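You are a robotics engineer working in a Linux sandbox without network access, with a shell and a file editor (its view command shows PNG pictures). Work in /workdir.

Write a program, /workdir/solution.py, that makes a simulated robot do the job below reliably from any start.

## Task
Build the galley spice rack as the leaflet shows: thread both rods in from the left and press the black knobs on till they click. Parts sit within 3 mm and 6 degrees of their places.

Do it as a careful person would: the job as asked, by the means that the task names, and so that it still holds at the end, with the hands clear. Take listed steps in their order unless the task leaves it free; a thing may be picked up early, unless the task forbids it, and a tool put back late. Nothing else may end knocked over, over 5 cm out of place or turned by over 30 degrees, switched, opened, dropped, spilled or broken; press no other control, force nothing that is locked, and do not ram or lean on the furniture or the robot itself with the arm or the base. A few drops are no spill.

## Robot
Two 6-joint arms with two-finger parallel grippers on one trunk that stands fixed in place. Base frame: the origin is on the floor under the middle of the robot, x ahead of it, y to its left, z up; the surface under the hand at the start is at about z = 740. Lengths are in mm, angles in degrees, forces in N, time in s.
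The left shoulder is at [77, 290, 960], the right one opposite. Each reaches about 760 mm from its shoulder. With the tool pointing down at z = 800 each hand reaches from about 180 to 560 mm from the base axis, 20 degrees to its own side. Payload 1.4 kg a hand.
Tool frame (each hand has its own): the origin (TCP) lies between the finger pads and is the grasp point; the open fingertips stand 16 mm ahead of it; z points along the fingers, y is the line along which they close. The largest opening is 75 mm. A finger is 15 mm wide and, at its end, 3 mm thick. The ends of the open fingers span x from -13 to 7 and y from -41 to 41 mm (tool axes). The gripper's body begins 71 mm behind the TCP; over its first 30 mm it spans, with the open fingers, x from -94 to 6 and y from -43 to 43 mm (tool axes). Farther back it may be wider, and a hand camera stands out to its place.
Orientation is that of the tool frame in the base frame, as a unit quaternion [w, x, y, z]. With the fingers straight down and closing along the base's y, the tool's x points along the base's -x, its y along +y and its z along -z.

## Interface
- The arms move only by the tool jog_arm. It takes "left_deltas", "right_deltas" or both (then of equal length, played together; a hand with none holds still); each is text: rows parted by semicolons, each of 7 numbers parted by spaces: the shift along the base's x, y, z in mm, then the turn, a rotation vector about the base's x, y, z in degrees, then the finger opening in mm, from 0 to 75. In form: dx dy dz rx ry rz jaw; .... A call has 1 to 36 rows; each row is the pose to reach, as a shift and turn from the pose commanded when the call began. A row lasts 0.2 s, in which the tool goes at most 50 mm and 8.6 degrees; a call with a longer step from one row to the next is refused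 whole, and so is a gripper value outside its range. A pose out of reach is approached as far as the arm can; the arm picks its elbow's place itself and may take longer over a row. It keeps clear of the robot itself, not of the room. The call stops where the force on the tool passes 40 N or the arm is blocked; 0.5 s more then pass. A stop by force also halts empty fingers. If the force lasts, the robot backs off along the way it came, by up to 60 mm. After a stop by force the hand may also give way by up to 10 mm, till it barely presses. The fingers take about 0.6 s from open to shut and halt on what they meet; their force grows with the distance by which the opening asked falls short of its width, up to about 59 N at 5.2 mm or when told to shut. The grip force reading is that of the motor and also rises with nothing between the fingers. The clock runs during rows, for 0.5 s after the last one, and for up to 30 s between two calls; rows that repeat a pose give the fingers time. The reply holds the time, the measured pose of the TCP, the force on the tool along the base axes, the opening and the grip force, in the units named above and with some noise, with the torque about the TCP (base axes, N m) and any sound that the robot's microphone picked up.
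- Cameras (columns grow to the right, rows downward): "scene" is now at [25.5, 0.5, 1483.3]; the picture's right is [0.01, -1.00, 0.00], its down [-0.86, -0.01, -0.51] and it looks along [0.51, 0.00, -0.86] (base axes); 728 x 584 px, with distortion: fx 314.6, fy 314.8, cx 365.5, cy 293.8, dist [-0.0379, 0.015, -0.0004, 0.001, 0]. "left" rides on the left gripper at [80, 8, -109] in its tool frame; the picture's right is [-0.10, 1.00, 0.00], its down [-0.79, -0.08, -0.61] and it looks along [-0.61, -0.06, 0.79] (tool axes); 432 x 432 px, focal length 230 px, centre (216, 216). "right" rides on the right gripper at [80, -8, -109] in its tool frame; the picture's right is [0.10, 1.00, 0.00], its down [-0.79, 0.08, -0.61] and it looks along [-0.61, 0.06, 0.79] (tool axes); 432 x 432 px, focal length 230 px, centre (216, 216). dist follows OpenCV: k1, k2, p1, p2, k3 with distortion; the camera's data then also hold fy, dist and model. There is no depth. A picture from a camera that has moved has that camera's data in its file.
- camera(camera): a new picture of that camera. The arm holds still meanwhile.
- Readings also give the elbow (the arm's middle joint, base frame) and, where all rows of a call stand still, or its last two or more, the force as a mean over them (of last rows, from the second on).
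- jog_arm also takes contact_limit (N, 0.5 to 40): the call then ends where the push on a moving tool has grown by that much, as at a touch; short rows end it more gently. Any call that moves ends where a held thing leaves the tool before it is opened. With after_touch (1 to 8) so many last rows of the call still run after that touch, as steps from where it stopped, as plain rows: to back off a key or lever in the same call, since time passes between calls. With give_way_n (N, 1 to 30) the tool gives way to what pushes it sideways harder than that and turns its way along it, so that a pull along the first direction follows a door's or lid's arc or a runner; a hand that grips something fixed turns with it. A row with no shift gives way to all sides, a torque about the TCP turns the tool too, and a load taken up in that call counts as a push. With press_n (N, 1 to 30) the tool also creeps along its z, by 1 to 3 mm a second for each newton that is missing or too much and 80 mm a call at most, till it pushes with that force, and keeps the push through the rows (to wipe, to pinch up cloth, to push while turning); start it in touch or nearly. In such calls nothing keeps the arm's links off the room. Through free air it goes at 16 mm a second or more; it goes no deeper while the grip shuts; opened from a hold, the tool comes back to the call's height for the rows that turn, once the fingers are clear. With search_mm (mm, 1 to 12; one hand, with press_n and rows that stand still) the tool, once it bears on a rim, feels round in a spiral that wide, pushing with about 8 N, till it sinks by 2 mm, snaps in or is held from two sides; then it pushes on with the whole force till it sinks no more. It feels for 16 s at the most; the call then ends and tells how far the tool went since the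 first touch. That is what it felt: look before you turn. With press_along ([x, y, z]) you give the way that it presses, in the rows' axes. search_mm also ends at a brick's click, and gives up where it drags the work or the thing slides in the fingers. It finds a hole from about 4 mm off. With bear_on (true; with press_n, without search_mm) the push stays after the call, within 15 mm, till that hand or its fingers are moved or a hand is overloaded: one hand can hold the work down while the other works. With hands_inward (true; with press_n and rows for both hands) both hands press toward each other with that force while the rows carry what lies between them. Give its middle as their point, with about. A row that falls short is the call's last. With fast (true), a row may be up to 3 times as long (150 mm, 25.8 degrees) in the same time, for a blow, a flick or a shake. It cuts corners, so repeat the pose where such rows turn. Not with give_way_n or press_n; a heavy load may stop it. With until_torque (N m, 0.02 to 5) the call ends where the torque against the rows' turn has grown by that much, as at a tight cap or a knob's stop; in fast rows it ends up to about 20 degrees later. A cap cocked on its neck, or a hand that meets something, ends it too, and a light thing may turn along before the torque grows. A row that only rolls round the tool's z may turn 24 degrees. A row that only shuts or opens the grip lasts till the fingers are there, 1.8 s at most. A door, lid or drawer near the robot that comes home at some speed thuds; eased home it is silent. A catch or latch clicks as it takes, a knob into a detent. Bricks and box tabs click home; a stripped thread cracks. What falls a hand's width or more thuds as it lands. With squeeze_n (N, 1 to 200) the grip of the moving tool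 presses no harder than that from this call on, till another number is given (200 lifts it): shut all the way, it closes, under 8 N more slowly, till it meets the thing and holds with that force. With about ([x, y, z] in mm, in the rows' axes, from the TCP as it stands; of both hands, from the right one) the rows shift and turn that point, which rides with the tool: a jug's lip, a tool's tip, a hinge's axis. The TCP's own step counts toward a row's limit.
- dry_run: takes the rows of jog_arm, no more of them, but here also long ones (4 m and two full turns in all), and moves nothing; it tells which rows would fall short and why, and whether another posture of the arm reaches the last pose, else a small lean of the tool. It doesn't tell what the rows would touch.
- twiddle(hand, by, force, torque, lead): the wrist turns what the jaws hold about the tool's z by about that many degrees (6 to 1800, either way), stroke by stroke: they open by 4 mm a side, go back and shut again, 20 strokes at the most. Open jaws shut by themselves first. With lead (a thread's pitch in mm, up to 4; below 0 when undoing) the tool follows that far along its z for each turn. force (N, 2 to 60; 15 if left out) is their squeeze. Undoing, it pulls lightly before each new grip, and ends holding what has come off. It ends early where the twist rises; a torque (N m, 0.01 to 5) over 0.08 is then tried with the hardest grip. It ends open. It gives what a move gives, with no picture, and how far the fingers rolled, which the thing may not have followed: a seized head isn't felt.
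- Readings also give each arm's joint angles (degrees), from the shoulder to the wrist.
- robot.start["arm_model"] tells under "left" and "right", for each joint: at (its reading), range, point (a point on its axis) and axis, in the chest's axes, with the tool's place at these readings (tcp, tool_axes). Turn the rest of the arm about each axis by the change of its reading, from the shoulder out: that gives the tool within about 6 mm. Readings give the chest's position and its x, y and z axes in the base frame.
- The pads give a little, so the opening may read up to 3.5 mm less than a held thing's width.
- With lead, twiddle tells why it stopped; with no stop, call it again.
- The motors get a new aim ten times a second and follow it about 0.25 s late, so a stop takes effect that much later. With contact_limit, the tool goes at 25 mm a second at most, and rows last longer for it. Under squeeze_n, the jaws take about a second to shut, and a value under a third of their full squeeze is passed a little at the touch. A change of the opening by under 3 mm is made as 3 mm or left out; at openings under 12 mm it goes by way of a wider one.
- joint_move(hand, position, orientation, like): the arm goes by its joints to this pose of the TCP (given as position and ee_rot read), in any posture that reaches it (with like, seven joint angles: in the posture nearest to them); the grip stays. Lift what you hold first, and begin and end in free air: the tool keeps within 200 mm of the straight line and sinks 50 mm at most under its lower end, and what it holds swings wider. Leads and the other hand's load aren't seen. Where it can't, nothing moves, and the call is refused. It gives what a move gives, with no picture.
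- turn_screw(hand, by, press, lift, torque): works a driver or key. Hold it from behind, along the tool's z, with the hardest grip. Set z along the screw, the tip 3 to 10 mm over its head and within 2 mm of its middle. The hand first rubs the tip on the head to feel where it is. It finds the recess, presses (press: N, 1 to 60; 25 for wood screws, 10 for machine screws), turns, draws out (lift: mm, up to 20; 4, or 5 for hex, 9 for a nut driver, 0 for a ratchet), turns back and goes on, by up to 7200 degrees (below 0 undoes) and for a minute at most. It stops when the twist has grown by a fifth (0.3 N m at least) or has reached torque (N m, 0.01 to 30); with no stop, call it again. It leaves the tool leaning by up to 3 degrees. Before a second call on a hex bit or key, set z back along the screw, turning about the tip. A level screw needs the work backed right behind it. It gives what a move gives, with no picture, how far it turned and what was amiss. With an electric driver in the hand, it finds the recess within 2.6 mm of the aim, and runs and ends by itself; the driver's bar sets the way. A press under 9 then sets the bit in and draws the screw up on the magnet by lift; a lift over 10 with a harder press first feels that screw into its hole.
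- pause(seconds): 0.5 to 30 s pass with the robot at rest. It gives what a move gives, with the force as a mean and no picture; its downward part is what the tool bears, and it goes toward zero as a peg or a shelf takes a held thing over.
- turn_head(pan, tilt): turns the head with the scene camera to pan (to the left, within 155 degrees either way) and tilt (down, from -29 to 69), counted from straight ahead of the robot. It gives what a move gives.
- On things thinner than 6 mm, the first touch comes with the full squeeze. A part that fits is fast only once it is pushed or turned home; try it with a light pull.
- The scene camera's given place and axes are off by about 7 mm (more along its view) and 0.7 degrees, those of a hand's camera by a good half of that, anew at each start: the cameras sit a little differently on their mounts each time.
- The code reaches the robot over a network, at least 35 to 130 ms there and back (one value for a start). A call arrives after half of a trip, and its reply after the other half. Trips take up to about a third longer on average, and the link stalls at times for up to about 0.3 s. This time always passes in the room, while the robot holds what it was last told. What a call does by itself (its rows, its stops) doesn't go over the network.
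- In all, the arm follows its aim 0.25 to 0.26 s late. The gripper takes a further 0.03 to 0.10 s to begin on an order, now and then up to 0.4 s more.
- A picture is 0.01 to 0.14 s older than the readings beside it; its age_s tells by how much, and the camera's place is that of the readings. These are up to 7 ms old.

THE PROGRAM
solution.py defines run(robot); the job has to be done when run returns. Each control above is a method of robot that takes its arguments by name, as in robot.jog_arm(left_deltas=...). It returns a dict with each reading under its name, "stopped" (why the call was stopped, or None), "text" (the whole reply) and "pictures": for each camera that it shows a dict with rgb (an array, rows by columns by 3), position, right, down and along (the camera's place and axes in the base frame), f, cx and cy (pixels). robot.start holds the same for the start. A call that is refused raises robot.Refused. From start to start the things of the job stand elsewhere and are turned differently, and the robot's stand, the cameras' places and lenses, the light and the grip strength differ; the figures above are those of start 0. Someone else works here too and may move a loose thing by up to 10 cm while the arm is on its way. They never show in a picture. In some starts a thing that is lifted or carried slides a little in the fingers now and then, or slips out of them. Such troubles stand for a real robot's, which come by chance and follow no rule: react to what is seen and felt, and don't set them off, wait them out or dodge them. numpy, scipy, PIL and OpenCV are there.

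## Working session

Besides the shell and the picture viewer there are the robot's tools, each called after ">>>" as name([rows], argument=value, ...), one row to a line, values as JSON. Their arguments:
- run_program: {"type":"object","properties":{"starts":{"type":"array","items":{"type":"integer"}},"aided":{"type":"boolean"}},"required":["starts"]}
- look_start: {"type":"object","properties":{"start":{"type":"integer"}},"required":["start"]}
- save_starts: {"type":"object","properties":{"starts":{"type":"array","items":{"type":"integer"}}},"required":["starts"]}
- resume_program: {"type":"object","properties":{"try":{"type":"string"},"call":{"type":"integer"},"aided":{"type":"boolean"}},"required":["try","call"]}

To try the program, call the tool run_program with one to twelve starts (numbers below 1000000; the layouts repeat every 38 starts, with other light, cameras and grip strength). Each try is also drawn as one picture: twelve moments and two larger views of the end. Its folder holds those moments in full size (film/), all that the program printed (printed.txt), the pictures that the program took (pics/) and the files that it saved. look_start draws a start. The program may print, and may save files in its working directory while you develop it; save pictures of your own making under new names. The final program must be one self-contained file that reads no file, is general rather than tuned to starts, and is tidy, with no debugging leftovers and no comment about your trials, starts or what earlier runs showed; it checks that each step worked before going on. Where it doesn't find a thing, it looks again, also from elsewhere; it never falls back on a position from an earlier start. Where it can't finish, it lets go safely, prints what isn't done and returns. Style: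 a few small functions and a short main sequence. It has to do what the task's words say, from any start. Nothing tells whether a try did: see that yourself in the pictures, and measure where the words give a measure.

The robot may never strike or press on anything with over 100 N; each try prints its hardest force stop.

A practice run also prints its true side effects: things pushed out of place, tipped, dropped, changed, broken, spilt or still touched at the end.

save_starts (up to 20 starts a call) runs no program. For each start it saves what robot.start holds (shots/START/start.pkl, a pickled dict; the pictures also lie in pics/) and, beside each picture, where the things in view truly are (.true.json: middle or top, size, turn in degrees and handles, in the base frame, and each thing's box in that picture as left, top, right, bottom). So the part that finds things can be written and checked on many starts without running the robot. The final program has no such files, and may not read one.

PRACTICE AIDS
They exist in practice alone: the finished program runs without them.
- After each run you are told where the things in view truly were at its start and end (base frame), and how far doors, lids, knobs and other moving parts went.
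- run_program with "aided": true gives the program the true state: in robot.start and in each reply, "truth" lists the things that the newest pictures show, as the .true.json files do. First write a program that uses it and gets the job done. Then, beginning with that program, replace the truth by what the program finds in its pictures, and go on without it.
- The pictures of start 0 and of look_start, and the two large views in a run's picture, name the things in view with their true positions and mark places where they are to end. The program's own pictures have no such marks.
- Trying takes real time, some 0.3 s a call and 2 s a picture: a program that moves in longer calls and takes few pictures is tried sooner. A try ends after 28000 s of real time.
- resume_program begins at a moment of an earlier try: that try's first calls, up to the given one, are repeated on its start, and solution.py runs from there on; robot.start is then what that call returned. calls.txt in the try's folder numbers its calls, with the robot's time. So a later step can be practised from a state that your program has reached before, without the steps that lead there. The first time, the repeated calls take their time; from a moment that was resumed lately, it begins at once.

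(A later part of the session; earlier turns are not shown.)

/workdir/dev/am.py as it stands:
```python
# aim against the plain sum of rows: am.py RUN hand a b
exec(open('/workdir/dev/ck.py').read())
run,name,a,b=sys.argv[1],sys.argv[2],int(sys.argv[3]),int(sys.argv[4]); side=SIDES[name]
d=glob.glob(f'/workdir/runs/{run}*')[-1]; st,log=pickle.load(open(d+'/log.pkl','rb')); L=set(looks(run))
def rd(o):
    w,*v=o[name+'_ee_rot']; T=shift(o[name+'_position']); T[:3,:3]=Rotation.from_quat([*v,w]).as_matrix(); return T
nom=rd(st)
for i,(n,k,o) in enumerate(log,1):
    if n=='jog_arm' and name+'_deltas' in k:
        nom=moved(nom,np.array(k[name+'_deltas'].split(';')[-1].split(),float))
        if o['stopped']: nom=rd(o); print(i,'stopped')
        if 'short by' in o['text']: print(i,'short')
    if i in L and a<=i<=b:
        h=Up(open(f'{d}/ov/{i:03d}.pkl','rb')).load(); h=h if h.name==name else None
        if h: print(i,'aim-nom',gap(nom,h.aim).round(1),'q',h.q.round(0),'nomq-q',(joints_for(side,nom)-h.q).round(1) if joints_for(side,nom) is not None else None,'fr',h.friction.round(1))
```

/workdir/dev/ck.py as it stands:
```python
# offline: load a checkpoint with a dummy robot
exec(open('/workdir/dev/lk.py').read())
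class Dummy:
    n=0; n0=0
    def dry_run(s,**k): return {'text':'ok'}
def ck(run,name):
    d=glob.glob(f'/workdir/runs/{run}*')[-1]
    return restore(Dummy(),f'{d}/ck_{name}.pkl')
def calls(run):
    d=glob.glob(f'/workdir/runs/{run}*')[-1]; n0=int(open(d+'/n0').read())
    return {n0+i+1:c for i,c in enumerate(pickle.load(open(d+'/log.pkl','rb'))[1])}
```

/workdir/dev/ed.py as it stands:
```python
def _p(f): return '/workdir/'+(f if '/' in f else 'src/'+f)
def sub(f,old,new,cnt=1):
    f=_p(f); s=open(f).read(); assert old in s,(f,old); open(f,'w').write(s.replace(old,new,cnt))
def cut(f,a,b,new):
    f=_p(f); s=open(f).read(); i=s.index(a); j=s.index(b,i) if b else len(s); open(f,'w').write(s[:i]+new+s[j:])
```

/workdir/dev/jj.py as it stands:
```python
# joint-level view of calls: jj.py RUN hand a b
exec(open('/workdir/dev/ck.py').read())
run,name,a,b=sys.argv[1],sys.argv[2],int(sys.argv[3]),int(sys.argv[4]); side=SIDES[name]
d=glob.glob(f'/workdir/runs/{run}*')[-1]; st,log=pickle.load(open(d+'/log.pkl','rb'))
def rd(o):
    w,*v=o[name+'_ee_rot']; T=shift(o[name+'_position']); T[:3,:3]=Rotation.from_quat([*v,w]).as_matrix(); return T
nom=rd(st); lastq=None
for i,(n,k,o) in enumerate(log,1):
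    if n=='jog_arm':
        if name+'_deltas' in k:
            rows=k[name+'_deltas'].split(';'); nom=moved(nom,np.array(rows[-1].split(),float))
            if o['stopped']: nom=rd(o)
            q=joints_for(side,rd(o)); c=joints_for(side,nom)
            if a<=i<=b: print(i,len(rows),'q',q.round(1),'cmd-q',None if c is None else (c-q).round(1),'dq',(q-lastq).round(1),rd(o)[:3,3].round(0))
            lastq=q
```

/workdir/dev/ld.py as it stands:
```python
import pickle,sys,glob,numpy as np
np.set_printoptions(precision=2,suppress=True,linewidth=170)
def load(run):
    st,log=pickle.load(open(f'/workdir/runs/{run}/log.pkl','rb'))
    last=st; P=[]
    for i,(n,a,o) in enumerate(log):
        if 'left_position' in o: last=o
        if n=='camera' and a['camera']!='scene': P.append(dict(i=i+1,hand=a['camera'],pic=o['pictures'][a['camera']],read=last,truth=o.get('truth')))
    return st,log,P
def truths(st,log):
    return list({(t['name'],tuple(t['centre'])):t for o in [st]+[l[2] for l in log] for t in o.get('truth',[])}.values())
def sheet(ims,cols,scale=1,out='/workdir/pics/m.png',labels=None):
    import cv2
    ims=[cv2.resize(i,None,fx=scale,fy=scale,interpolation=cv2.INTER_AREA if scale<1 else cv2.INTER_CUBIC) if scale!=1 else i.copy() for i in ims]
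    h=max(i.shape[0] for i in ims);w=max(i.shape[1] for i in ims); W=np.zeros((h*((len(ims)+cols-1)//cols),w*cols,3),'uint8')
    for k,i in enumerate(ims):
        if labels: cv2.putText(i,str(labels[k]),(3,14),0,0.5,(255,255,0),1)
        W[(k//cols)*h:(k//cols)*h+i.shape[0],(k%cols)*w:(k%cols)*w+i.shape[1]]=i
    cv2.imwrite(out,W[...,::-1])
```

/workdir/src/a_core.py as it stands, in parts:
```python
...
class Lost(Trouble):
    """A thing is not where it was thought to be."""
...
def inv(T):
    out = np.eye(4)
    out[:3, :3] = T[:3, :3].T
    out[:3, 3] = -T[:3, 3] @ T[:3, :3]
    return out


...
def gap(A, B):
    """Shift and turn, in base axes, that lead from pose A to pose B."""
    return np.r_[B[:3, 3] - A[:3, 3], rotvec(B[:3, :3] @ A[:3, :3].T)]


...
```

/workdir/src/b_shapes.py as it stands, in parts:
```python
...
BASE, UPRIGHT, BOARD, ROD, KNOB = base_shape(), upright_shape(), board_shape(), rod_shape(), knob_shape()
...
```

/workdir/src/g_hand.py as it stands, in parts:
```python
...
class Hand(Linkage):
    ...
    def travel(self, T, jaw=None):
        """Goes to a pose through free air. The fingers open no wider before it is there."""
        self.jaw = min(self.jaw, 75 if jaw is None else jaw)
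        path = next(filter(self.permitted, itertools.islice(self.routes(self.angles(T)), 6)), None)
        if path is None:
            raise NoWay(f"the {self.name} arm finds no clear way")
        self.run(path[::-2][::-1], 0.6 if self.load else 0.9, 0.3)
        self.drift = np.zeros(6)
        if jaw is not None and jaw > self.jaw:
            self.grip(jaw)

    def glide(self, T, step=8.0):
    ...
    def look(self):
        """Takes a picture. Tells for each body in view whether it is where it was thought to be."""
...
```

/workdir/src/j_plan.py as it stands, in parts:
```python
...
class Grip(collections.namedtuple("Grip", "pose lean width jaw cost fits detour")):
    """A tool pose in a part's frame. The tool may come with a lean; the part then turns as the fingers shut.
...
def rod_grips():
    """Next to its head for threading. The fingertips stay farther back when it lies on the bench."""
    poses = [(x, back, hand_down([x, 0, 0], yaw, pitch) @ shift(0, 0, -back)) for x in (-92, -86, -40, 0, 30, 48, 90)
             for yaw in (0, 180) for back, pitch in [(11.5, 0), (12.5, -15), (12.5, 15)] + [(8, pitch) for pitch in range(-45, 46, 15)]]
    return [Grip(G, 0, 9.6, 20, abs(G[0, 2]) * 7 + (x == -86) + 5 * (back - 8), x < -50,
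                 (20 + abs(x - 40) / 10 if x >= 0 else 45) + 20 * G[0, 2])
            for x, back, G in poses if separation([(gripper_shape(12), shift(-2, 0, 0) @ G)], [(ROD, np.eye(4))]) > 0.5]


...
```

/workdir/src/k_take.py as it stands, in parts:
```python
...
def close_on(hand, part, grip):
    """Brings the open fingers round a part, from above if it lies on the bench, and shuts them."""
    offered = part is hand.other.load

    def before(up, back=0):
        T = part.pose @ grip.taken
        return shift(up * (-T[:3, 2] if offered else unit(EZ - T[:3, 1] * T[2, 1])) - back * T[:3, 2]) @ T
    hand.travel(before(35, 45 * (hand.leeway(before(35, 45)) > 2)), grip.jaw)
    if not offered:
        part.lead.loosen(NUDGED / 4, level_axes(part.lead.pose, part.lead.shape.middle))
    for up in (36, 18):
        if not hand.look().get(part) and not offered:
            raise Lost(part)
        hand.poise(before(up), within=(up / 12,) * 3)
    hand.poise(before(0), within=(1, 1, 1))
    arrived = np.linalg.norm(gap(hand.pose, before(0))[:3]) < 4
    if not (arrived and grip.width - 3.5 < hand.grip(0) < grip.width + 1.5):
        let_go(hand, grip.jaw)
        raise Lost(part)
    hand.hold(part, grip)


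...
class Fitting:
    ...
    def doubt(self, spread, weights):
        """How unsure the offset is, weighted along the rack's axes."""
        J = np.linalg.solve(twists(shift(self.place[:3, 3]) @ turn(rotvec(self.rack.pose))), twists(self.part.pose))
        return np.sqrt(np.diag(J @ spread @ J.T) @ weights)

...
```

```bash
cd /workdir; cat src/i_base.py; python3 dev/jj.py 076_start24 left 330 351
```

```text
# ---------------------------------------------------------------- sliding the base to where both hands can work on it

GRID = np.arange(240, 661, 10), np.arange(-340, 261, 10), np.arange(-180, 180, 7.5)


def upright_takes(shop):
    """For each hand and pitch how easily the uprights can be taken, the easiest first."""
    def eased(hand, upright, pitch):
        grip = next(grip for grip in GRIPS[UPRIGHT] if not grip.lean)._replace(pose=hand_down([0, -6, 66], 90, pitch))
        return 99 if upright in shop.fitted or upright is hand.load else best_take(hand, upright, grip, hand.obstacles())[0]
    return {(hand, pitch): sorted((eased(hand, upright, pitch) for upright in shop.uprights), reverse=True)
            for hand in shop.hands for pitch in (-10, 0, 10, 20)}


def site_leeway(shop, site, takes):
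    """The joints' least leeway over the moves that the building will take, with the base at this place.
    Near the robot's body the hands can't lean back far."""
    left, right = shop.hands
    needs = [left.leeway(site @ hand_down([x, -28, 50], 0, 10)) for x in (-335, -120)]
    needs += [right.leeway(site @ hand_down([150, -28, 46], 180, 35))]
    needs += [0.6 * (carry(site, [x, -28, 0])[0] - 215) for x in (-335, 220)]
    for k, x in list(enumerate(SLOTS[::-1]))[len(shop.fitted):]:
        best, most = -99, 0.4 * (carry(site, [x, 0, 0])[0] - 292)
        for (hand, pitch), eases in takes.items():
            if pitch <= most and min(eases[k], 24) > best:
                best = max(best, min(eases[k], hand.leeway(site @ hand_down([x, -6, 119], 90, pitch))))
        needs.append(best)
    return min(needs)


def astray(pose, site):
    """How far the farther end of the base is from where it would be at a site."""
    ends = [[-118, 0, 0], [118, 0, 0]]
    return np.inf if site is None else np.linalg.norm(carry(pose, ends) - carry(site, ends), axis=1).max()


def sliding_way(shop):
    """The best way over the bench, as rows of x, y and yaw, from where the base lies to a good site."""
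    others = [body for body in shop.things() if body.lead is not shop.base and not isinstance(body.parent, Hand)]
    points = np.vstack([carry(body.pose, body.shape.probes)[:, :2] for body in others])
    points = np.unique(np.round(points / 6), axis=0) * 6
    x, y, yaw = np.meshgrid(*GRID, indexing="ij")
    room = np.zeros(x.shape)
    for k, angle in enumerate(GRID[2]):
        offsets = (points - np.stack([x[..., k], y[..., k]], -1)[:, :, None]) @ turn(0, 0, angle)[:2, :2]
        room[..., k] = (np.abs(offsets) - BASE.high[:2]).max(-1).min(-1)
    toll = 1 + (np.clip(35 - room, 0, None) / 8) ** 3 + np.clip(270 - x, 0, None) / 8
    cost = np.full(x.shape, np.inf)
    takes = upright_takes(shop)
    for cell in map(tuple, np.argwhere((x >= 290) & (x <= 360) & (y % 20 == 0) & (np.abs(yaw + 90) < 25) & (room > 5))):
        site = standing(x[cell], y[cell], yaw[cell])
        strain = max(24 - site_leeway(shop, site, takes), 0) + 25 * sum(astray(site, bad) < 40 for bad in shop.bad_sites)
        aside = abs(x[cell] - 320) + 4 * max(300 - x[cell], 0) + abs(y[cell]) / 2 + abs(yaw[cell] + 90)
        cost[cell] = 10 * toll[cell] + strain ** 2 + aside / 2
    for _ in range(120):
        cost = np.minimum(cost, toll + minimum_filter(cost, 3, mode=("nearest", "nearest", "wrap")))
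    here = [*shop.base.pose[:2, 3], heading(shop.base.pose)]
    cell = tuple(np.abs(axis - value).argmin() for axis, value in zip(GRID, here))
    way, steps = [cell], sorted(itertools.product((-1, 0, 1), repeat=3), key=np.linalg.norm)
    while True:
        near = [(*np.clip(np.add(cell, step)[:2], 0, np.subtract(x.shape[:2], 1)), (cell[2] + step[2]) % x.shape[2]) for step in steps]
        best = min(near, key=lambda c: round(cost[c], 1))
        if not cost[best] + toll[cell] < cost[cell] + 0.2:
            break
        way.append(cell := best)
    way = np.array([here] + [(x[c], y[c], yaw[c]) for c in way[1:]])
    way[:, 2] = np.unwrap(way[:, 2], period=360)
    way[1:-1] = (way[:-2] + way[1:-1] + way[2:]) / 3
    return way


def pinches(shop):
    """The base is wider than the gripper opens: it is pinched between an end slot and that end, or by an upright in it."""
    if shop.fitted:
        return [(upright.local @ hand_down([0, -6, 82], yaw, pitch), 9, 28)
                for pitch in (0, -15, 20, -30) for upright in shop.fitted[:3] for yaw in (90, -90)]
    return [(hand_down([x, -6, z], yaw, pitch) @ shift(4, 0, 0), 13.5, 19.5)
            for pitch, z in ((0, 21), (-15, 21), (20, 21), (-30, 24)) for x in (-111.2, 111.2) for yaw in (90, -90)]


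def slide(shop, poses):
    """Slides the base through as many of these poses as one hand can reach."""
    base = shop.base

    def reach(hand, G, width, jaw):
        near, far = hand.obstacles([base]), hand.obstacles(shop.world.family(base))
        if hand.load or min(hand.clearance(shift(0, 0, z) @ base.pose @ G, near, jaw, 6) for z in (0, 40)) < 1:
            return 0
        return len(list(itertools.takewhile(lambda P: hand.clearance(P @ G, far, width, 6) > 4, poses)))
    count, hand, G, width, jaw = max(((reach(hand, *pinch), hand, *pinch) for pinch in pinches(shop) for hand in shop.hands),
                                     key=lambda c: c[0])
    LOG.append(('say', 'slide', len(poses), count, hand.name, G[:3, 3], show(base.pose), show(poses[-1])))
    if count < min(3, len(poses)):
        return False
    park(hand.other)
    approach(hand, base, G, shift(0, 0, 17), jaw)
    if hand.creep(base.pose @ G)[2] > -5 and width - 4 < hand.grip(0) < width + 2:
        base.attach(hand)
        hand.load = base
        with contextlib.suppress(Trouble):
            hand.run([hand.angles(P @ G) for P in poses[:count]], 0.4)
            hand.poise(poses[count - 1] @ G, within=(3, 3, 3))
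            hand.creep(shift(0, 0, TABLE - poses[0][2, 3]) @ hand.goal)
        hand.load, base.found = None, True
        base.attach(None)
        base.put(standing(*base.pose[:2, 3], heading(base.pose)), [3, 4, 0.1, 0.05, 0.05, 3])
    hand.grip(jaw)
    hand.creep(shift(0, 0, 45) @ hand.pose, 4)
    if not hand.look().get(base):
        raise Lost(base)
    return True


def clear_site(shop):
    """Before the building begins, moves a knob away that lies too near the site. False if there is none."""
    for knob in [] if shop.fitted or any(hand.load for hand in shop.hands) else shop.knobs:
        if separation([(KNOB, knob.pose)], [(BASE, shop.site)]) < 24:
            set_down(take(shop, [knob]), [(BASE, shop.site)])
            return True
    return False


def place_base(shop):
    """Brings the base, with what is built on it, to where both hands can work on it, as near as it will go."""
    for attempt in range(8 if astray(shop.base.pose, shop.site) > 28 else 0):
        way = sliding_way(shop)
        shop.site = standing(*way[-1])
        if attempt < 2 and clear_site(shop):
            continue
        poses = [standing(*row, TABLE + (2 if shop.fitted else 4)) for row in way]
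        if astray(shop.base.pose, shop.site) < 12 + 2 * attempt or not slide(shop, poses):
            return
333 27 q [-58.   49.9 -34.3  73.1   1.2 -46.8] cmd-q [-0.2  1.3  0.1 -0.6  1.  -0.9] dq [ -38.5   41.5  -66.2   38.3   48.7 -121.1] [274. -96. 880.]
335 13 q [-58.1  50.3 -30.4  68.8   1.7 -48.2] cmd-q [-0.2  2.  -2.   1.4 -0.1 -0.1] dq [-0.1  0.4  3.9 -4.4  0.5 -1.4] [274. -97. 860.]
336 11 q [-58.   50.3 -30.   68.7   0.5 -48. ] cmd-q [-0.2  2.  -2.3  1.6  0.1  0.4] dq [ 0.1 -0.   0.4 -0.1 -1.2  0.2] [271. -97. 859.]
337 10 q [-58.1  50.4 -30.4  69.2   1.3 -48.1] cmd-q [-0.1  2.  -2.   1.3  0.6  0.4] dq [-0.1  0.1 -0.5  0.5  0.7 -0.1] [272. -96. 859.]
339 11 q [-58.1  50.3 -30.2  69.1   1.3 -48. ] cmd-q [-0.2  1.9 -1.9  1.2  0.4  0.3] dq [-0.  -0.1  0.2 -0.1 -0.   0.1] [272. -96. 859.]
340 13 q [-58.2  51.  -27.5  65.7   1.3 -48.2] cmd-q [-0.4  1.8  0.2 -0.5  0.9 -0.2] dq [-0.1  0.7  2.7 -3.4  0.  -0.2] [271. -96. 842.]
341 3 q [-58.2  50.9 -27.3  65.4   1.3 -48.2] cmd-q [-0.4  1.9 -0.  -0.2  0.9 -0.1] dq [-0.  -0.1  0.2 -0.3  0.  -0. ] [271. -96. 842.]
342 12 q [-54.4  58.3 -41.1  73.    0.6 -51.5] cmd-q [ 0.6  2.2 -3.   1.   0.6 -0.7] dq [  3.8   7.3 -13.8   7.6  -0.7  -3.3] [ 306. -100.  843.]
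343 10 q [-54.2  58.5 -41.6  73.1   1.  -52.1] cmd-q [ 0.5  2.2 -3.1  0.6  1.3  0.1] dq [ 0.2  0.3 -0.5  0.1  0.4 -0.6] [ 309. -100.  843.]
344 10 q [-54.2  58.2 -41.   72.5   0.9 -52. ] cmd-q [ 0.3  2.2 -3.2  0.4  1.4  0.5] dq [ 0.  -0.4  0.7 -0.6 -0.   0.1] [ 309. -100.  843.]
345 10 q [-54.2  58.8 -42.3  73.2   1.1 -52.2] cmd-q [ 0.2  1.4 -2.  -0.5  1.3  0.5] dq [-0.   0.7 -1.3  0.7  0.2 -0.2] [ 310. -101.  843.]
346 11 q [-54.2  58.  -40.8  72.1   1.2 -52.1] cmd-q [ 0.2  2.1 -3.3  0.4  1.   0.5] dq [ 0.  -0.8  1.4 -1.1  0.1  0. ] [ 311. -101.  843.]
347 6 q [-54.1  58.9 -42.5  73.2   1.3 -52.1] cmd-q [ 0.4  1.4 -1.9 -0.9  1.3  1. ] dq [ 0.1  0.9 -1.6  1.1  0.1  0. ] [ 312. -101.  843.]
348 3 q [-54.3  59.  -42.8  73.4   1.1 -52.1] cmd-q [ 0.  -0.2 -1.5 -0.9  0.8  0.2] dq [-0.1  0.1 -0.4  0.2 -0.2  0. ] [ 311. -102.  844.]
349 3 q [-54.3  58.8 -42.5  72.3   1.3 -52.2] cmd-q [ 0.1  0.  -1.8  0.2  0.6  0.3] dq [-0.  -0.2  0.3 -1.1  0.1 -0.1] [ 313. -105.  844.]
350 16 q [-54.3  60.5 -56.9  83.2   1.3 -52. ] cmd-q [ 0.1  2.1 -2.4  1.3  0.6  0.1] dq [ -0.1   1.6 -14.4  10.8   0.    0.2] [ 317. -112.  893.]
```

```bash
cd /workdir; for a in "31 255 300" "53 355 385" "26 330 360" "26 455 480" "29 360 390" "30 335 365"; do set -- $a; echo "# $a"; python3 dev/am.py 076_start$1 left $2 $3 | cut -c1-130; grep -B3 "rod is not where" runs/076_start$1/log.txt | cut -c1-150 | grep -v "^==" | tail -4; done
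```

```text
# 31 255 300
255 aim-nom [-0.9  1.5 -0.7  0.   0.2  0.1] q [-12.  59. -40.  51. -41.  57.] nomq-q [-0.2 -2.8 -1.1  0.3  0.  -0.2] fr [0.2 0.2 1
258 aim-nom [-2.   2.3 -3.3  0.6  0.6  0.3] q [-31.   8.  28.  25. -34.  40.] nomq-q [-0.1  1.   0.2 -1.6 -0.1 -0.2] fr [0.2 0.2 1
277 aim-nom [-3.2  1.6 -1.1  0.2  0.3  0.1] q [-45.  49.   1. -12.   2.  60.] nomq-q [-0.1  1.4 -0.3 -0.7  0.8  0.6] fr [0.2 0.3 1
279 aim-nom [-2.4 -0.2  0.3 -0.2  0.2 -0.2] q [-45.  60. -13.  -8.   3.  60.] nomq-q [-0.1  2.  -2.   1.5  1.   0.2] fr [0.2 0.3 1
[poise 9 [ 2.2 -1.   4.7]]
!! 5 @315: the rod is not where it was
[take rod left 23.02 1 [-96.    -4.9    4.9   15.54 140.    57.99]]
!! 5 @341: the rod is not where it was
# 53 355 385
355 aim-nom [ 1.   2.5 -0.6  0.7 -0.1 -0.4] q [-15.  49.  14.  36. -65.   6.] nomq-q [ 0.1  1.   1.  -2.2 -1.4 -1.3] fr [0.3 0.1 0
361 aim-nom [ 1.   2.5 -1.6  0.9 -0.1  0.1] q [-28.  51.  16.   1. -64. -27.] nomq-q [-0.7  1.2 -0.9 -0.5  0.7 -0.4] fr [0.3 0.1 0
369 aim-nom [ 0.4  2.5 -1.4 -0.4 -0.3  0.4] q [-41.  56. -14.  -2.   0.  61.] nomq-q [-0.6  1.5 -1.7 -0.6  0.8  1. ] fr [0.3 0.1 0
371 aim-nom [ 0.1  3.2 -1.8 -0.3  0.   0.3] q [-41.  68. -30.   2.   0.  61.] nomq-q [-0.6  2.  -2.4  1.7  0.9  0.4] fr [0.3 0.1 0
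[regrip -1000.0]
[poise 9 [ 3.5 -1.9  3.3]]
[poise 9 [ 5.8 -4.   7.7]] [poise 9 [ 3.2 -2.2  4.7]]
!! 7 @425: the rod is not where it was
# 26 330 360
347 aim-nom [-2.1 -0.  -0.6  0.3  0.3  0.3] q [-39.  51. -23.  26. -10.  40.] nomq-q [ 0.4  1.3 -1.1 -1.1  0.2  1.2] fr [0.2 0.3 0
349 aim-nom [-2.1 -0.3 -0.2  0.   0.3  0.2] q [-39.  60. -31.  26. -10.  40.] nomq-q [-0.1  1.9 -1.5  0.8  0.4  0.5] fr [0.2 0.3 0
--
[rod at [-1.56  2.17  2.99] [  4.49 -27.8   45.3 ]] [at [-21.7  -0.4   0.8] [ 0.1  0.1 -0.1]]
[take rod left 22.14 1 [-96.    -3.46   6.    10.45 145.55  39.  ]]
!! 7 @478: the rod is not where it was
# 26 455 480
461 aim-nom [ 0.6  0.1  0.3  0.6 -0.5 -0.6] q [ -4.  27.  47.  22. -62.  42.] nomq-q [ 0.8 -1.1  0.5 -0.7 -1.3 -0.8] fr [0.1 0.1 0
467 aim-nom [ 0.5  2.1 -1.1  0.6 -0.2 -0. ] q [-22.  31.  47. -13. -60.   5.] nomq-q [-0.6  1.1 -0.8 -1.7  0.8 -1.5] fr [0.2 0.1 0
474 aim-nom [-0.1  0.4  0.7 -0.1 -0.3  0.2] q [-41.  50. -15.  10.   1.  46.] nomq-q [ 0.2  1.2 -0.7 -0.5  0.2  1. ] fr [0.2 0.1 0
478 aim-nom [-0.6 -0.3  0.4  0.3 -0.3 -0.1] q [-40.  61. -25.  11.   0.  47.] nomq-q [ 0.4  1.7 -1.1  0.8  0.1  0.3] fr [0.2 0.1 0
--
[rod at [-1.56  2.17  2.99] [  4.49 -27.8   45.3 ]] [at [-21.7  -0.4   0.8] [ 0.1  0.1 -0.1]]
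[take rod left 22.14 1 [-96.    -3.46   6.    10.45 145.55  39.  ]]
!! 7 @478: the rod is not where it was
# 29 360 390
371 aim-nom [ 0.1  1.2 -1.3 -0.5  0.1 -0.2] q [ 20.  32.  50.  29. -43. -62.] nomq-q [ 0.2  1.  -0.  -0.4 -0.6 -0.8] fr [0.2 0.2 0
376 aim-nom [ 0.8  1.6 -0.9  0.4 -0.3 -0.1] q [ -4.  32.  59.  -7. -49. -98.] nomq-q [-0.7 -1.3  0.9 -1.7  0.  -1.4] fr [0.2 0.2 0
384 aim-nom [ 0.   1.4 -0.4 -0.2  0.1 -0.2] q [-32.  49. -14.  16. -16.  69.] nomq-q [-0.3  1.1 -0.9 -1.2 -0.6  1.1] fr [0.2 0.2 0
388 aim-nom [-1.3  2.8 -2.9  0.1  0.2  0. ] q [-34.  59. -23.  15. -15.  68.] nomq-q [-0.1  1.9 -1.9  1.2 -0.1 -0. ] fr [0.2 0.2 0
[rod at [-2.36  0.65 -0.9 ] [ -1.1  -27.47  45.17]] [at [-23.8   0.3  -0.5] [-0.1 -0.1 -0.2]]
[take rod left 22.76 1 [-96.    -3.46   6.    10.45 145.55  39.  ]]
!! 7 @388: the rod is not where it was
# 30 335 365
350 aim-nom [-6.3  4.8  0.1  1.3  1.2  0.3] q [-52.  60. -55.  81.  -2. -53.] nomq-q [ 0.3  2.1 -2.3  1.4  0.1  0.5] fr [0.3 0.2 1
353 aim-nom [-6.3  4.8  0.1  0.4 -0.8  1.5] q [-36.  51. -16.  14. -14.  61.] nomq-q [ 0.6 -2.2  0.9 -1.3 -0.8  1.1] fr [0.3 0.2 1
356 aim-nom [-6.3  4.8  0.1  0.4 -0.8  1.5] q [-37.  61. -27.  15. -13.  61.] nomq-q [-0.5 -2.1  0.4 -0.5  0.6 -0.8] fr [0.3 0.2 1
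[take rod left 24.07 1 [-96.    -3.46   6.    10.45 145.55  39.  ]]
[poise 9 [-6.7  2.7  0.5]]
[poise 9 [-4.2  5.1 -0.2]] [poise 9 [-10.5  13.  -14.2]]
!! 5 @363: the rod is not where it was
```

```bash
cd /workdir; cat > dev/ovs.py <<'E'
# ovs.py scale run:idx ...
import sys,glob; sys.path.insert(0,'/workdir/dev')
from ld import *
import cv2
sc=float(sys.argv[1]); ims=[]
for a in sys.argv[2:]:
    r,i=a.split(':'); run=sorted(glob.glob(f'/workdir/runs/{r}*'))[-1]
    ims.append(cv2.imread(f'{run}/ov/{int(i):03d}.jpg')[:700,:,::-1])
sheet(ims,2 if sc>.7 else 3,sc,labels=sys.argv[2:])
E
python3 dev/ovs.py 0.75 076_start26:478 076_start29:388 076_start31:279 076_start24:380; cat src/f_world.py
```

```text
# ---------------------------------------------------------------- the things on the bench

GOOD_MATCH = {"wood": 0.45, "black": 0.45, "steel": 0.3}
FLOOR = np.array([0.15, 0.15, 0.15, 0.1, 0.1, 0.1])
NUDGED = np.array([6, 6, 0, 0, 0, 3])
SLIPPED = np.array([2.5, 0, 2.5, 0, 3, 0])
ON_BENCH = np.array([40, 40, 0.1, 0.05, 0.05, 25])
FALLEN = np.array([15, 15, 5, 6, 6, 8])


def level_axes(pose, point):
    """The room's axes at a point of a body, in the body's frame."""
    return inv(pose) @ shift(carry(pose, point))


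class World(Belief):
    def __init__(self):
        super().__init__()
        self.bodies, self.fixtures, self.screens = [], [], []

    def add(self, name, shape, local=np.eye(4), sigma=np.zeros(6), parent=None):
        self.bodies.append(Body(self, name, shape, local, sigma, parent))
        return self.bodies[-1]

    def known(self):
        return [body for body in self.bodies if body.located]

    def family(self, lead):
        return [body for body in self.bodies if body.rides_on(lead)]

    def scene(self, group):
        """The group's shapes relative to its first body, and all the other shapes as they stand."""
        return ([(body.shape, inv(group[0].pose) @ body.pose) for body in group],
                [(body.shape, body.pose, 1.5 if body.name == "gripper" else -0.3)
                 for body in self.known() if body not in group] + [(*placed, 0) for placed in self.screens])

    def find_near(self, picture, camera, group, widening=0):
        """Matches a group round the place where it is expected."""
        lead = group[0]
        return match(picture, camera.pose, lead.pose, *self.scene(group), self.spread(camera, lead) * 2 + widening)

    def check(self, picture, camera, group, floor):
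        """Takes in a group's match. True if it is there, False if not, None if it can't be seen."""
        lead, fit = group[0], self.find_near(picture, camera, group)
        if fit is None:
            return None
        pose, information, quality, amount = fit
        LOG.append((lead.name, len(group), quality, amount, step_of(inv(lead.pose) @ pose)))
        if quality < GOOD_MATCH[lead.shape.stuff]:
            return False
        self.fuse(camera, lead, inv(camera.pose) @ pose, floored(information, floor))
        return True

    def notice_shift(self, picture, camera, group, sigma, axes):
        """Allows for a shift of this size if the group matches clearly better that way."""
        lead, still = group[0], self.find_near(picture, camera, group)
        if still and still[3] > 12 and still[2] < 0.72:
            A = twists(axes) * sigma
            shifted = self.find_near(picture, camera, group, A @ A.T)
            if shifted and shifted[2] > max(still[2] + 0.08, 0.55):
                LOG.append(('say', 'nudged', 0, 999, lead.name, still[2], shifted[2], step_of(inv(lead.pose) @ shifted[0])))
                lead.loosen(sigma, axes)
                self.fuse(camera, lead, inv(camera.pose) @ shifted[0], floored(shifted[1], FLOOR * 8))

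    def observe(self, picture, camera, bodies):
        """Brings the belief up to date with a picture, beginning with what shows best."""
        views = {body: View(picture, camera.pose, body.pose, *self.scene([body])) for body in bodies}
        shown = sorted((body for body in bodies if views[body].amount > 6), key=lambda body: -views[body].amount)
        for body in shown:
            group = [body] + [b for b in self.family(body) if b is not body]
            if body.parent is None:
                self.notice_shift(picture, camera, group, NUDGED, level_axes(body.pose, body.shape.middle))
            elif body.parent is camera.parent:
                self.notice_shift(picture, camera, group, SLIPPED * [4, 0, 4, 0, 2, 0], inv(body.local))
            if len(group) > 1 and np.median(views[body].blur(self.spread(camera, body))) > 1.5:
                self.check(picture, camera, group, FLOOR * 8)
        seen = {body: self.check(picture, camera, [body], FLOOR) for body in shown}
        for lead in bodies:
            votes = [(1 if seen[body] else -1) * views[body].amount for body in shown if body.rides_on(lead)]
            if votes:
                seen[lead] = seen.get(lead) or sum(votes) > 0
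        return seen

    def guesses(self, picture, camera, group, lies, area):
        """Scored poses for a group that lies in one of these ways, at the spots where the picture shows its stuff."""
        shapes, others = self.scene(group)
        stuff, eye = group[0].shape.stuff, camera[:3, 3]
        uv = np.argwhere(blurred(picture.stuff[stuff], 2.5)[::2, ::2] > 0.3)[:, ::-1] * 2.0
        rays = picture.rays(camera, uv)
        rays = rays[rays[:, 2] < -0.3]
        for lie in lies:
            middle = carry(lie, group[0].shape.middle)
            spots = np.unique(np.round((eye + rays * (middle[2] - eye[2]) / rays[:, 2:])[:, :2] / 5), axis=0) * 5
            spots = np.c_[spots, np.full(len(spots), middle[2])][area(spots)]
            spots = spots[~obstructed(eye, spots, others)]
            cells = np.round(spots / 110)
            for near in (spots[(cells == cell).all(1)] for cell in np.unique(cells, axis=0)):
                pose = shift(near.mean(0) - middle) @ lie
                view = View(picture, camera, pose, shapes, [])
                if view.amount > 6:
                    k = view.sample(100)
                    uv = picture.project(camera, view.points[k] + (near - near.mean(0))[:, None])
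                    score = picture.merit(stuff, 2.5, uv, view.normal[k], view.bare[k]).mean(1)
                    yield score.max(), shift(near[score.argmax()] - near.mean(0)) @ pose

    def shows(self, picture, camera, points):
        """Whether most of the points are in the picture and not behind a gripper."""
        uv = picture.project(camera.pose, points)
        grippers = [(body.shape, body.pose, 0) for body in self.bodies if body.name == "gripper"]
        return np.mean(((uv > 0) & (uv < picture.size)).all(1) & ~obstructed(camera.pose[:3, 3], points, grippers)) > 0.7

    def vacant(self, lead, pose):
        """Whether no other thing of the same shape is known to be at about this pose."""
        return all(np.linalg.norm(body.middle - carry(pose, lead.shape.middle)) > 15
                   for body in self.known() if body is not lead and body.shape is lead.shape)

    def search(self, picture, camera, lead, lies, area, hunches=()):
        """Looks for a body (with what rides on it) all over an area of the bench, and near some likely poses."""
        group = [lead] + [body for body in self.family(lead) if body is not lead]
        guesses = sorted(self.guesses(picture, camera.pose, group, lies, area), key=lambda guess: -guess[0])
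        fits = []
        for pose, doubt in [(pose, ON_BENCH) for _, pose in guesses[:8]] + [(pose, FALLEN) for pose in hunches]:
            if not self.shows(picture, camera, carry(pose, lead.shape.corners)):
                continue
            lead.put(pose, doubt, axes=level_axes(pose, lead.shape.middle))
            sight = unit(lead.middle - camera.pose[:3, 3])
            rough = block_diag((np.eye(3) - np.outer(sight, sight)) / 4 ** 2, np.diag([0, 0, 1 / 7 ** 2]))
            A = np.linalg.inv(twists(level_axes(pose, lead.shape.middle)))
            spread = np.linalg.inv(np.linalg.inv(self.spread(camera, lead)) + A.T @ rough @ A)
            fit = match(picture, camera.pose, pose, *self.scene(group), spread)
            if fit and (fit[3] > 25 or lead.shape is KNOB) and self.vacant(lead, fit[0]):
                fits.append((fit[2] * fit[3] / (fit[3] + 10), fit, pose, doubt))
        LOG.append(('search', lead.name, [(round(f[0], 2), round(f[1][2], 2), round(f[1][3])) for f in sorted(fits, key=lambda f: -f[0])]))
        _, fit, pose, doubt = max(fits, key=lambda f: f[0], default=[None] * 4)
        lead.found = fit is not None and fit[2] > GOOD_MATCH[lead.shape.stuff] + 0.1
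        if lead.found:
            lead.put(pose, doubt, axes=level_axes(pose, lead.shape.middle))
            self.fuse(camera, lead, inv(camera.pose) @ fit[0], floored(fit[1], FLOOR * 8))
        return lead.found
LOG = []
```

View /workdir/pics/m.png

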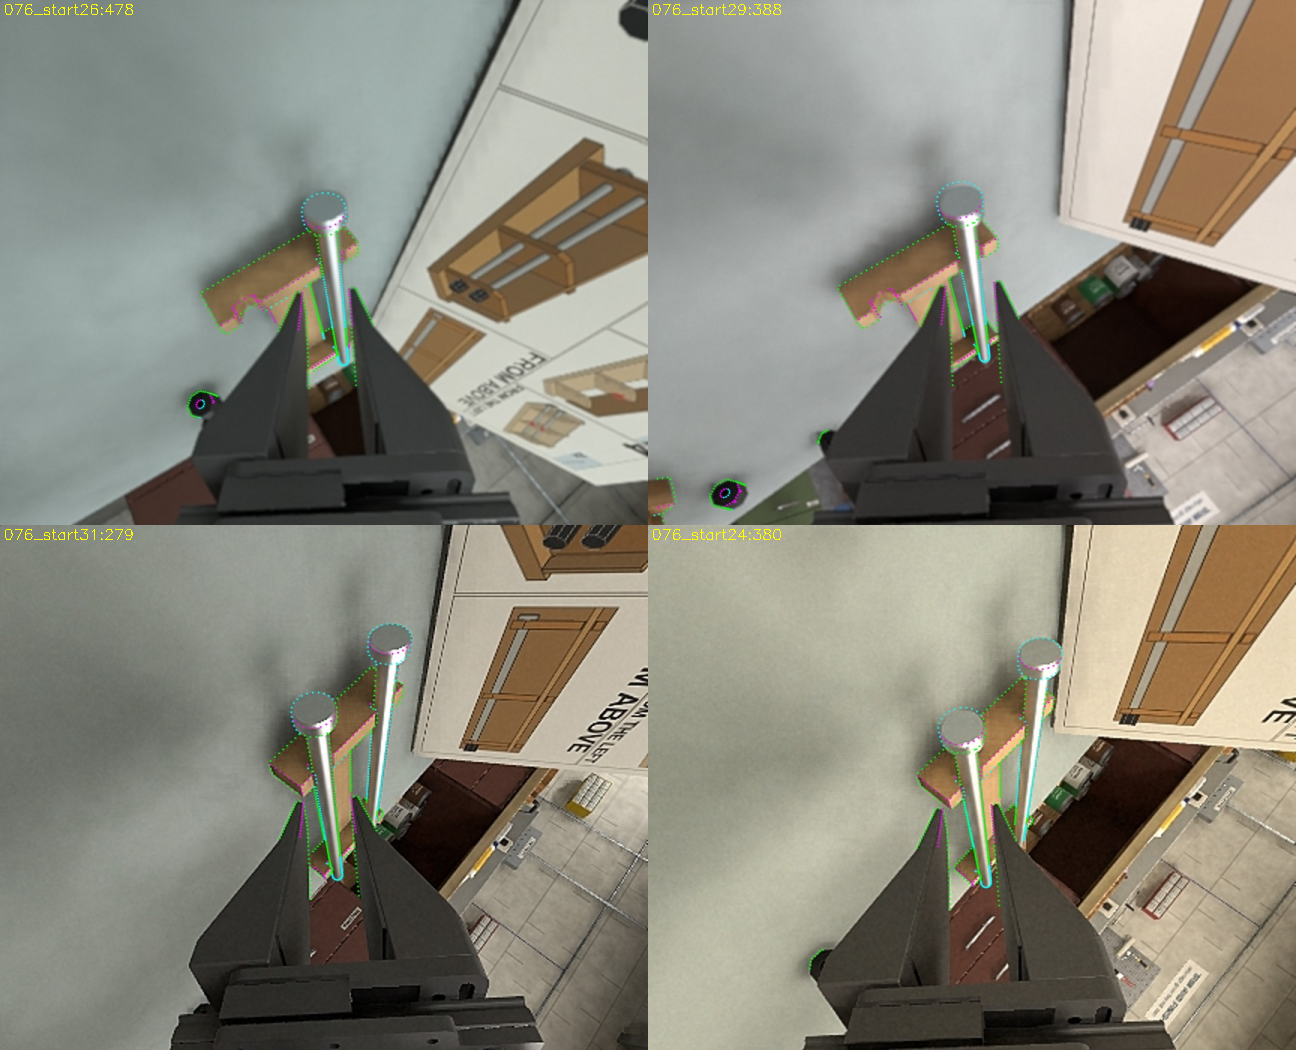

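```bash
cd /workdir; cp -r src old/src_ctx11a; cat > /tmp/e.py <<'E'
exec(open('dev/ed.py').read())
sub('g_hand.py','''        self.drift = np.zeros(6)
        if jaw is not None and jaw > self.jaw:''','''        self.drift = np.zeros(6)
        if np.linalg.norm(gap(self.pose, T)[:3]) > 8:
            self.doubt[:, 0, 0] += 1
        if jaw is not None and jaw > self.jaw:''')
sub('k_take.py','''        if not hand.look().get(part) and not offered:
            raise Lost(part)''','''        seen = hand.look()
        if not (offered or seen.get(part) or part.shape is ROD and seen.get(part.lead)):
            raise Lost(part)''')
sub('k_take.py','''    arrived = np.linalg.norm(gap(hand.pose, before(0))[:3]) < 4
''','''    arrived = np.linalg.norm((inv(hand.pose) @ before(0))[:3, 3] / [4, 7, 4]) < 1
''')
sub('j_plan.py','Grip(G, 0, 9.6, 20,','Grip(G, 0, 9.6, 22,')
E
python3 /tmp/e.py; grep -A14 "== 2 at" runs/076_start34/log.txt | cut -c1-250; python3 dev/ovs.py 0.5 076_start34:192 076_start34:196 076_start34:199 076_start34:202 076_start34:205 076_start34:208
```

```text
== 2 at call 173 t=344.3 cpu=55
[take upright left 32.18 1 [   0.     -6.     66.   -119.27  119.27   15.7 ]]
   STOP 187 jog_arm stopped in row 14 (left hand): the held thing left the tool; the commanded pose is now the measured one
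!! 3 @187: the upright is not where it was
== 3x0 at call 187 t=373.8 cpu=57
    search upright[((0.28), (0.33), 51), ((0.27), (0.33), 51), ((0.26), (0.31), 51), ((0.25), (0.29), 60)]
    search upright[((0.29), (0.39), 27), ((0.28), (0.35), 40), ((0.28), (0.32), 59), ((0.27), (0.33), 41)]
    search upright[((0.32), (0.41), 37), ((0.3), (0.38), 35), ((0.29), (0.35), 49), ((0.29), (0.35), 49)]
    search upright[((0.27), (0.34), 37), ((0.24), (0.3), 36), ((0.21), (0.27), 38), ((0.21), (0.23), 100)]
    search upright[((0.23), (0.31), 27), ((0.23), (0.31), 27), ((0.21), (0.29), 26), ((0.19), (0.24), 43)]
    search upright[((0.29), (0.37), 38), ((0.28), (0.32), 67), ((0.27), (0.33), 41), ((0.27), (0.33), 41)]
    search upright[((0.32), (0.38), 51), ((0.32), (0.38), 51), ((0.29), (0.4), 27), ((0.27), (0.3), 75)]
!! 3 @211: the upright was not found
== 3x1 at call 211 t=439.4 cpu=86
    search upright[((0.25), (0.33), 32), ((0.24), (0.32), 32), ((0.23), (0.31), 31), ((0.22), (0.29), 34)]
```

View /workdir/pics/m.png

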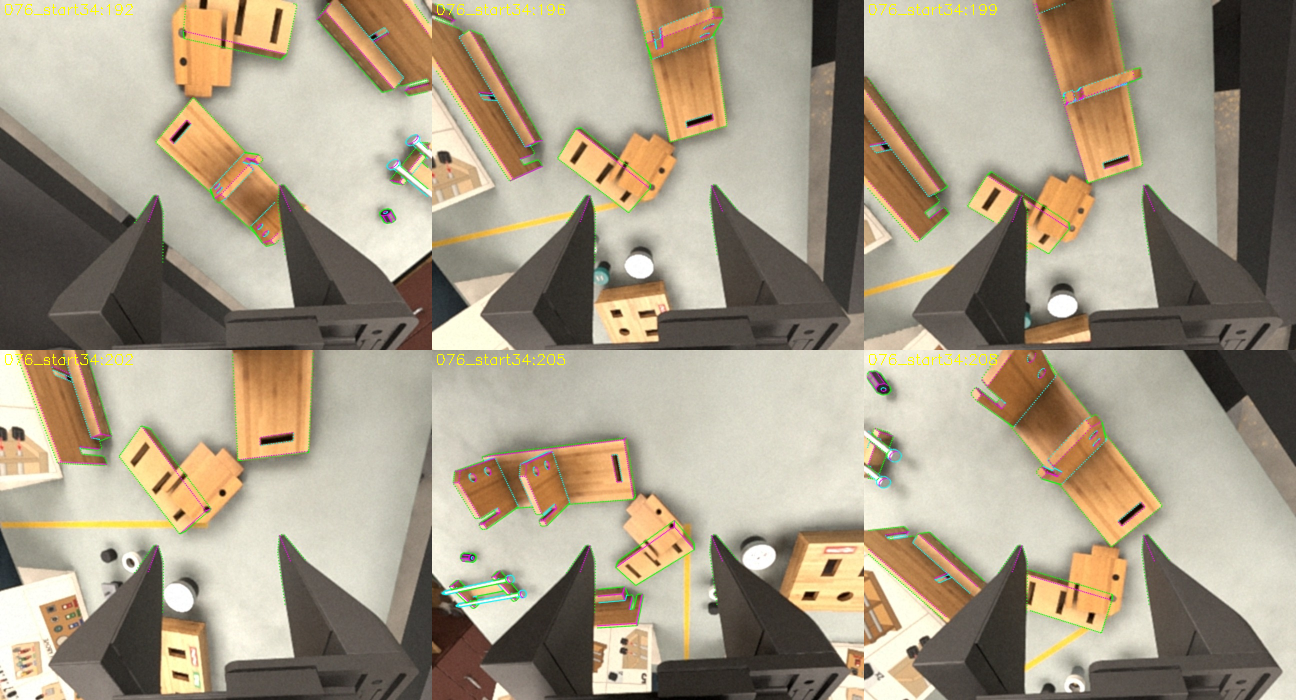

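```bash
cd /workdir; cat dev/q4.py; cat src/e_match.py
```

```text
exec(open('/workdir/dev/lk.py').read())
def go(run,i,name,k,P,seat):
    h=saved(run,i); b=body(h,name,k); b.found=False; b.parent=None; b.local=P; b.seat=(body(h,seat[0]),seat[1])
    t=time.process_time(); del LOG[:]
    ok=h.world.search(h.picture,h.camera,b,likely_lies(b),around(b.middle,170),hunches(b))
    print(run,i,ok,show(inv(b.seat[0].pose)@b.pose).round(),LOG[-1][2][:4],round(time.process_time()-t))
h=saved('069_start53',188); P=body(h,'upright',0).pose
for i in (188,192,199,202,253,261,264): go('069_start53',i,'upright',0,P,('upright holder',shift(-52,7,23)))
h=saved('069_start34',274); P=body(h,'back board').pose
for i in (274,277,288): go('069_start34',i,'back board',0,P,('board holder',shift(0,0,6)))


# ---------------------------------------------------------------- matching shapes to a picture

OUTLINE_BIAS = {"wood": -0.19, "black": -0.3, "steel": 0.0}
RANDOM = np.random.default_rng(0)


class View:
    """The edge points of a rigid group of shapes as a camera should see them, and how they move with it."""

    def __init__(self, picture, camera, T, group, others):
        self.picture, self.camera, self.T, self.stuff = picture, camera, T, group[0][0].stuff
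        placed = [(shape, T @ local, -0.3) for shape, local in group]
        parts = [Edges(picture, camera, shape, pose, placed + others) for shape, pose, _ in placed
                 if shape.stuff == self.stuff]
        self.points, self.normal, self.weight, self.outline, self.bare = (
            np.concatenate([getattr(part, key) for part in parts])
            for key in ("points", "normal", "weight", "outline", "bare"))
        self.uv = picture.project(camera, self.points)
        self.motion = image_motion(picture, camera, self.points) @ twists(T)
        self.across = np.einsum("ni,nij->nj", self.normal, self.motion)
        self.amount = self.weight.sum()

    def blur(self, spread):
        """By how many pixels each point may be off its edge."""
        return np.sqrt(np.einsum("ni,ij,nj->n", self.across, spread, self.across).clip(0))

    def sample(self, n):
        return np.searchsorted(self.weight.cumsum(), (np.arange(n) + 0.5) / n * self.amount)

    def rough_step(self, spread, start):
        """Tries many poses round the start, ever nearer together, and gives the step to the best."""
        k = self.sample(160)
        size, precision = np.percentile(self.blur(spread)[k], 80), np.linalg.pinv(spread, 1e-10)
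        mean, scatter = -start, spread * 1.5
        for sigma, n in [stage for stage in ((5, 3000), (3, 1200), (2, 500)) if stage[0] < size + 1] + [(1.2, 400)]:
            steps = RANDOM.multivariate_normal(mean, scatter, n, check_valid="ignore")
            uv = self.uv[k] + np.moveaxis(self.motion[k] @ steps.T, 2, 0)
            score = self.picture.merit(self.stuff, sigma, uv, self.normal[k], self.bare[k]).mean(1)
            score -= 0.006 * np.einsum("ni,ij,nj->n", steps + start, precision, steps + start)
            best = steps[np.argsort(-score)[:15]]
            mean, scatter = best[:4].mean(0), np.cov(best.T) * 0.7 + scatter * 0.02
        return mean

    def fine_step(self, spread, start, reaches):
        """Least squares on the nearest edges: the step, its information and the share of edges found."""
        step = np.zeros(6)
        for reach in reaches:
            uv = self.uv + self.motion @ step + self.normal * (self.outline * OUTLINE_BIAS[self.stuff])[:, None]
            miss, worth = self.picture.find_edges(self.stuff, uv, self.normal, self.outline, self.bare, reach)
            weight = self.weight * worth / (1 + (2 * miss / reach) ** 2)
            information = self.across.T @ (self.across * weight[:, None]) * 2
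            pull = self.across.T @ (weight * miss) * 2 + information @ (start + step)
            step = np.linalg.solve(np.eye(6) + spread @ information, spread @ pull) - start
        found = worth * np.exp(-0.5 * (miss / 0.7) ** 2)
        return step, information, np.average(found, weights=self.weight * np.where(self.outline, 1, 0.4))


def match(picture, camera, T, group, others, spread):
    """Fits a group near pose T. Gives pose, information, quality and amount of edges; None if not in view."""
    pose = T
    for stage in range(3):
        view, start = View(picture, camera, pose, group, others), step_of(inv(T) @ pose)
        if view.amount < 6:
            return None
        if stage == 0:
            blur = np.percentile(view.blur(spread)[view.sample(50)], 80)
        if blur > (0.8, 5, np.inf)[stage]:
            step = view.rough_step(spread if stage == 0 else spread * 0.1, start * 0)
        else:
            step, information, quality = view.fine_step(spread, start, (2, 1.5, 1.2) if blur > 0.8 else (1.2, 1, 1))
        pose = pose @ nudge(step)
    return pose, information, quality, view.amount


def floored(information, sigma):
    """The information that is left when errors of this size lie on top of what was measured."""
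    return np.linalg.solve(np.eye(6) + information * np.square(sigma), information)
```

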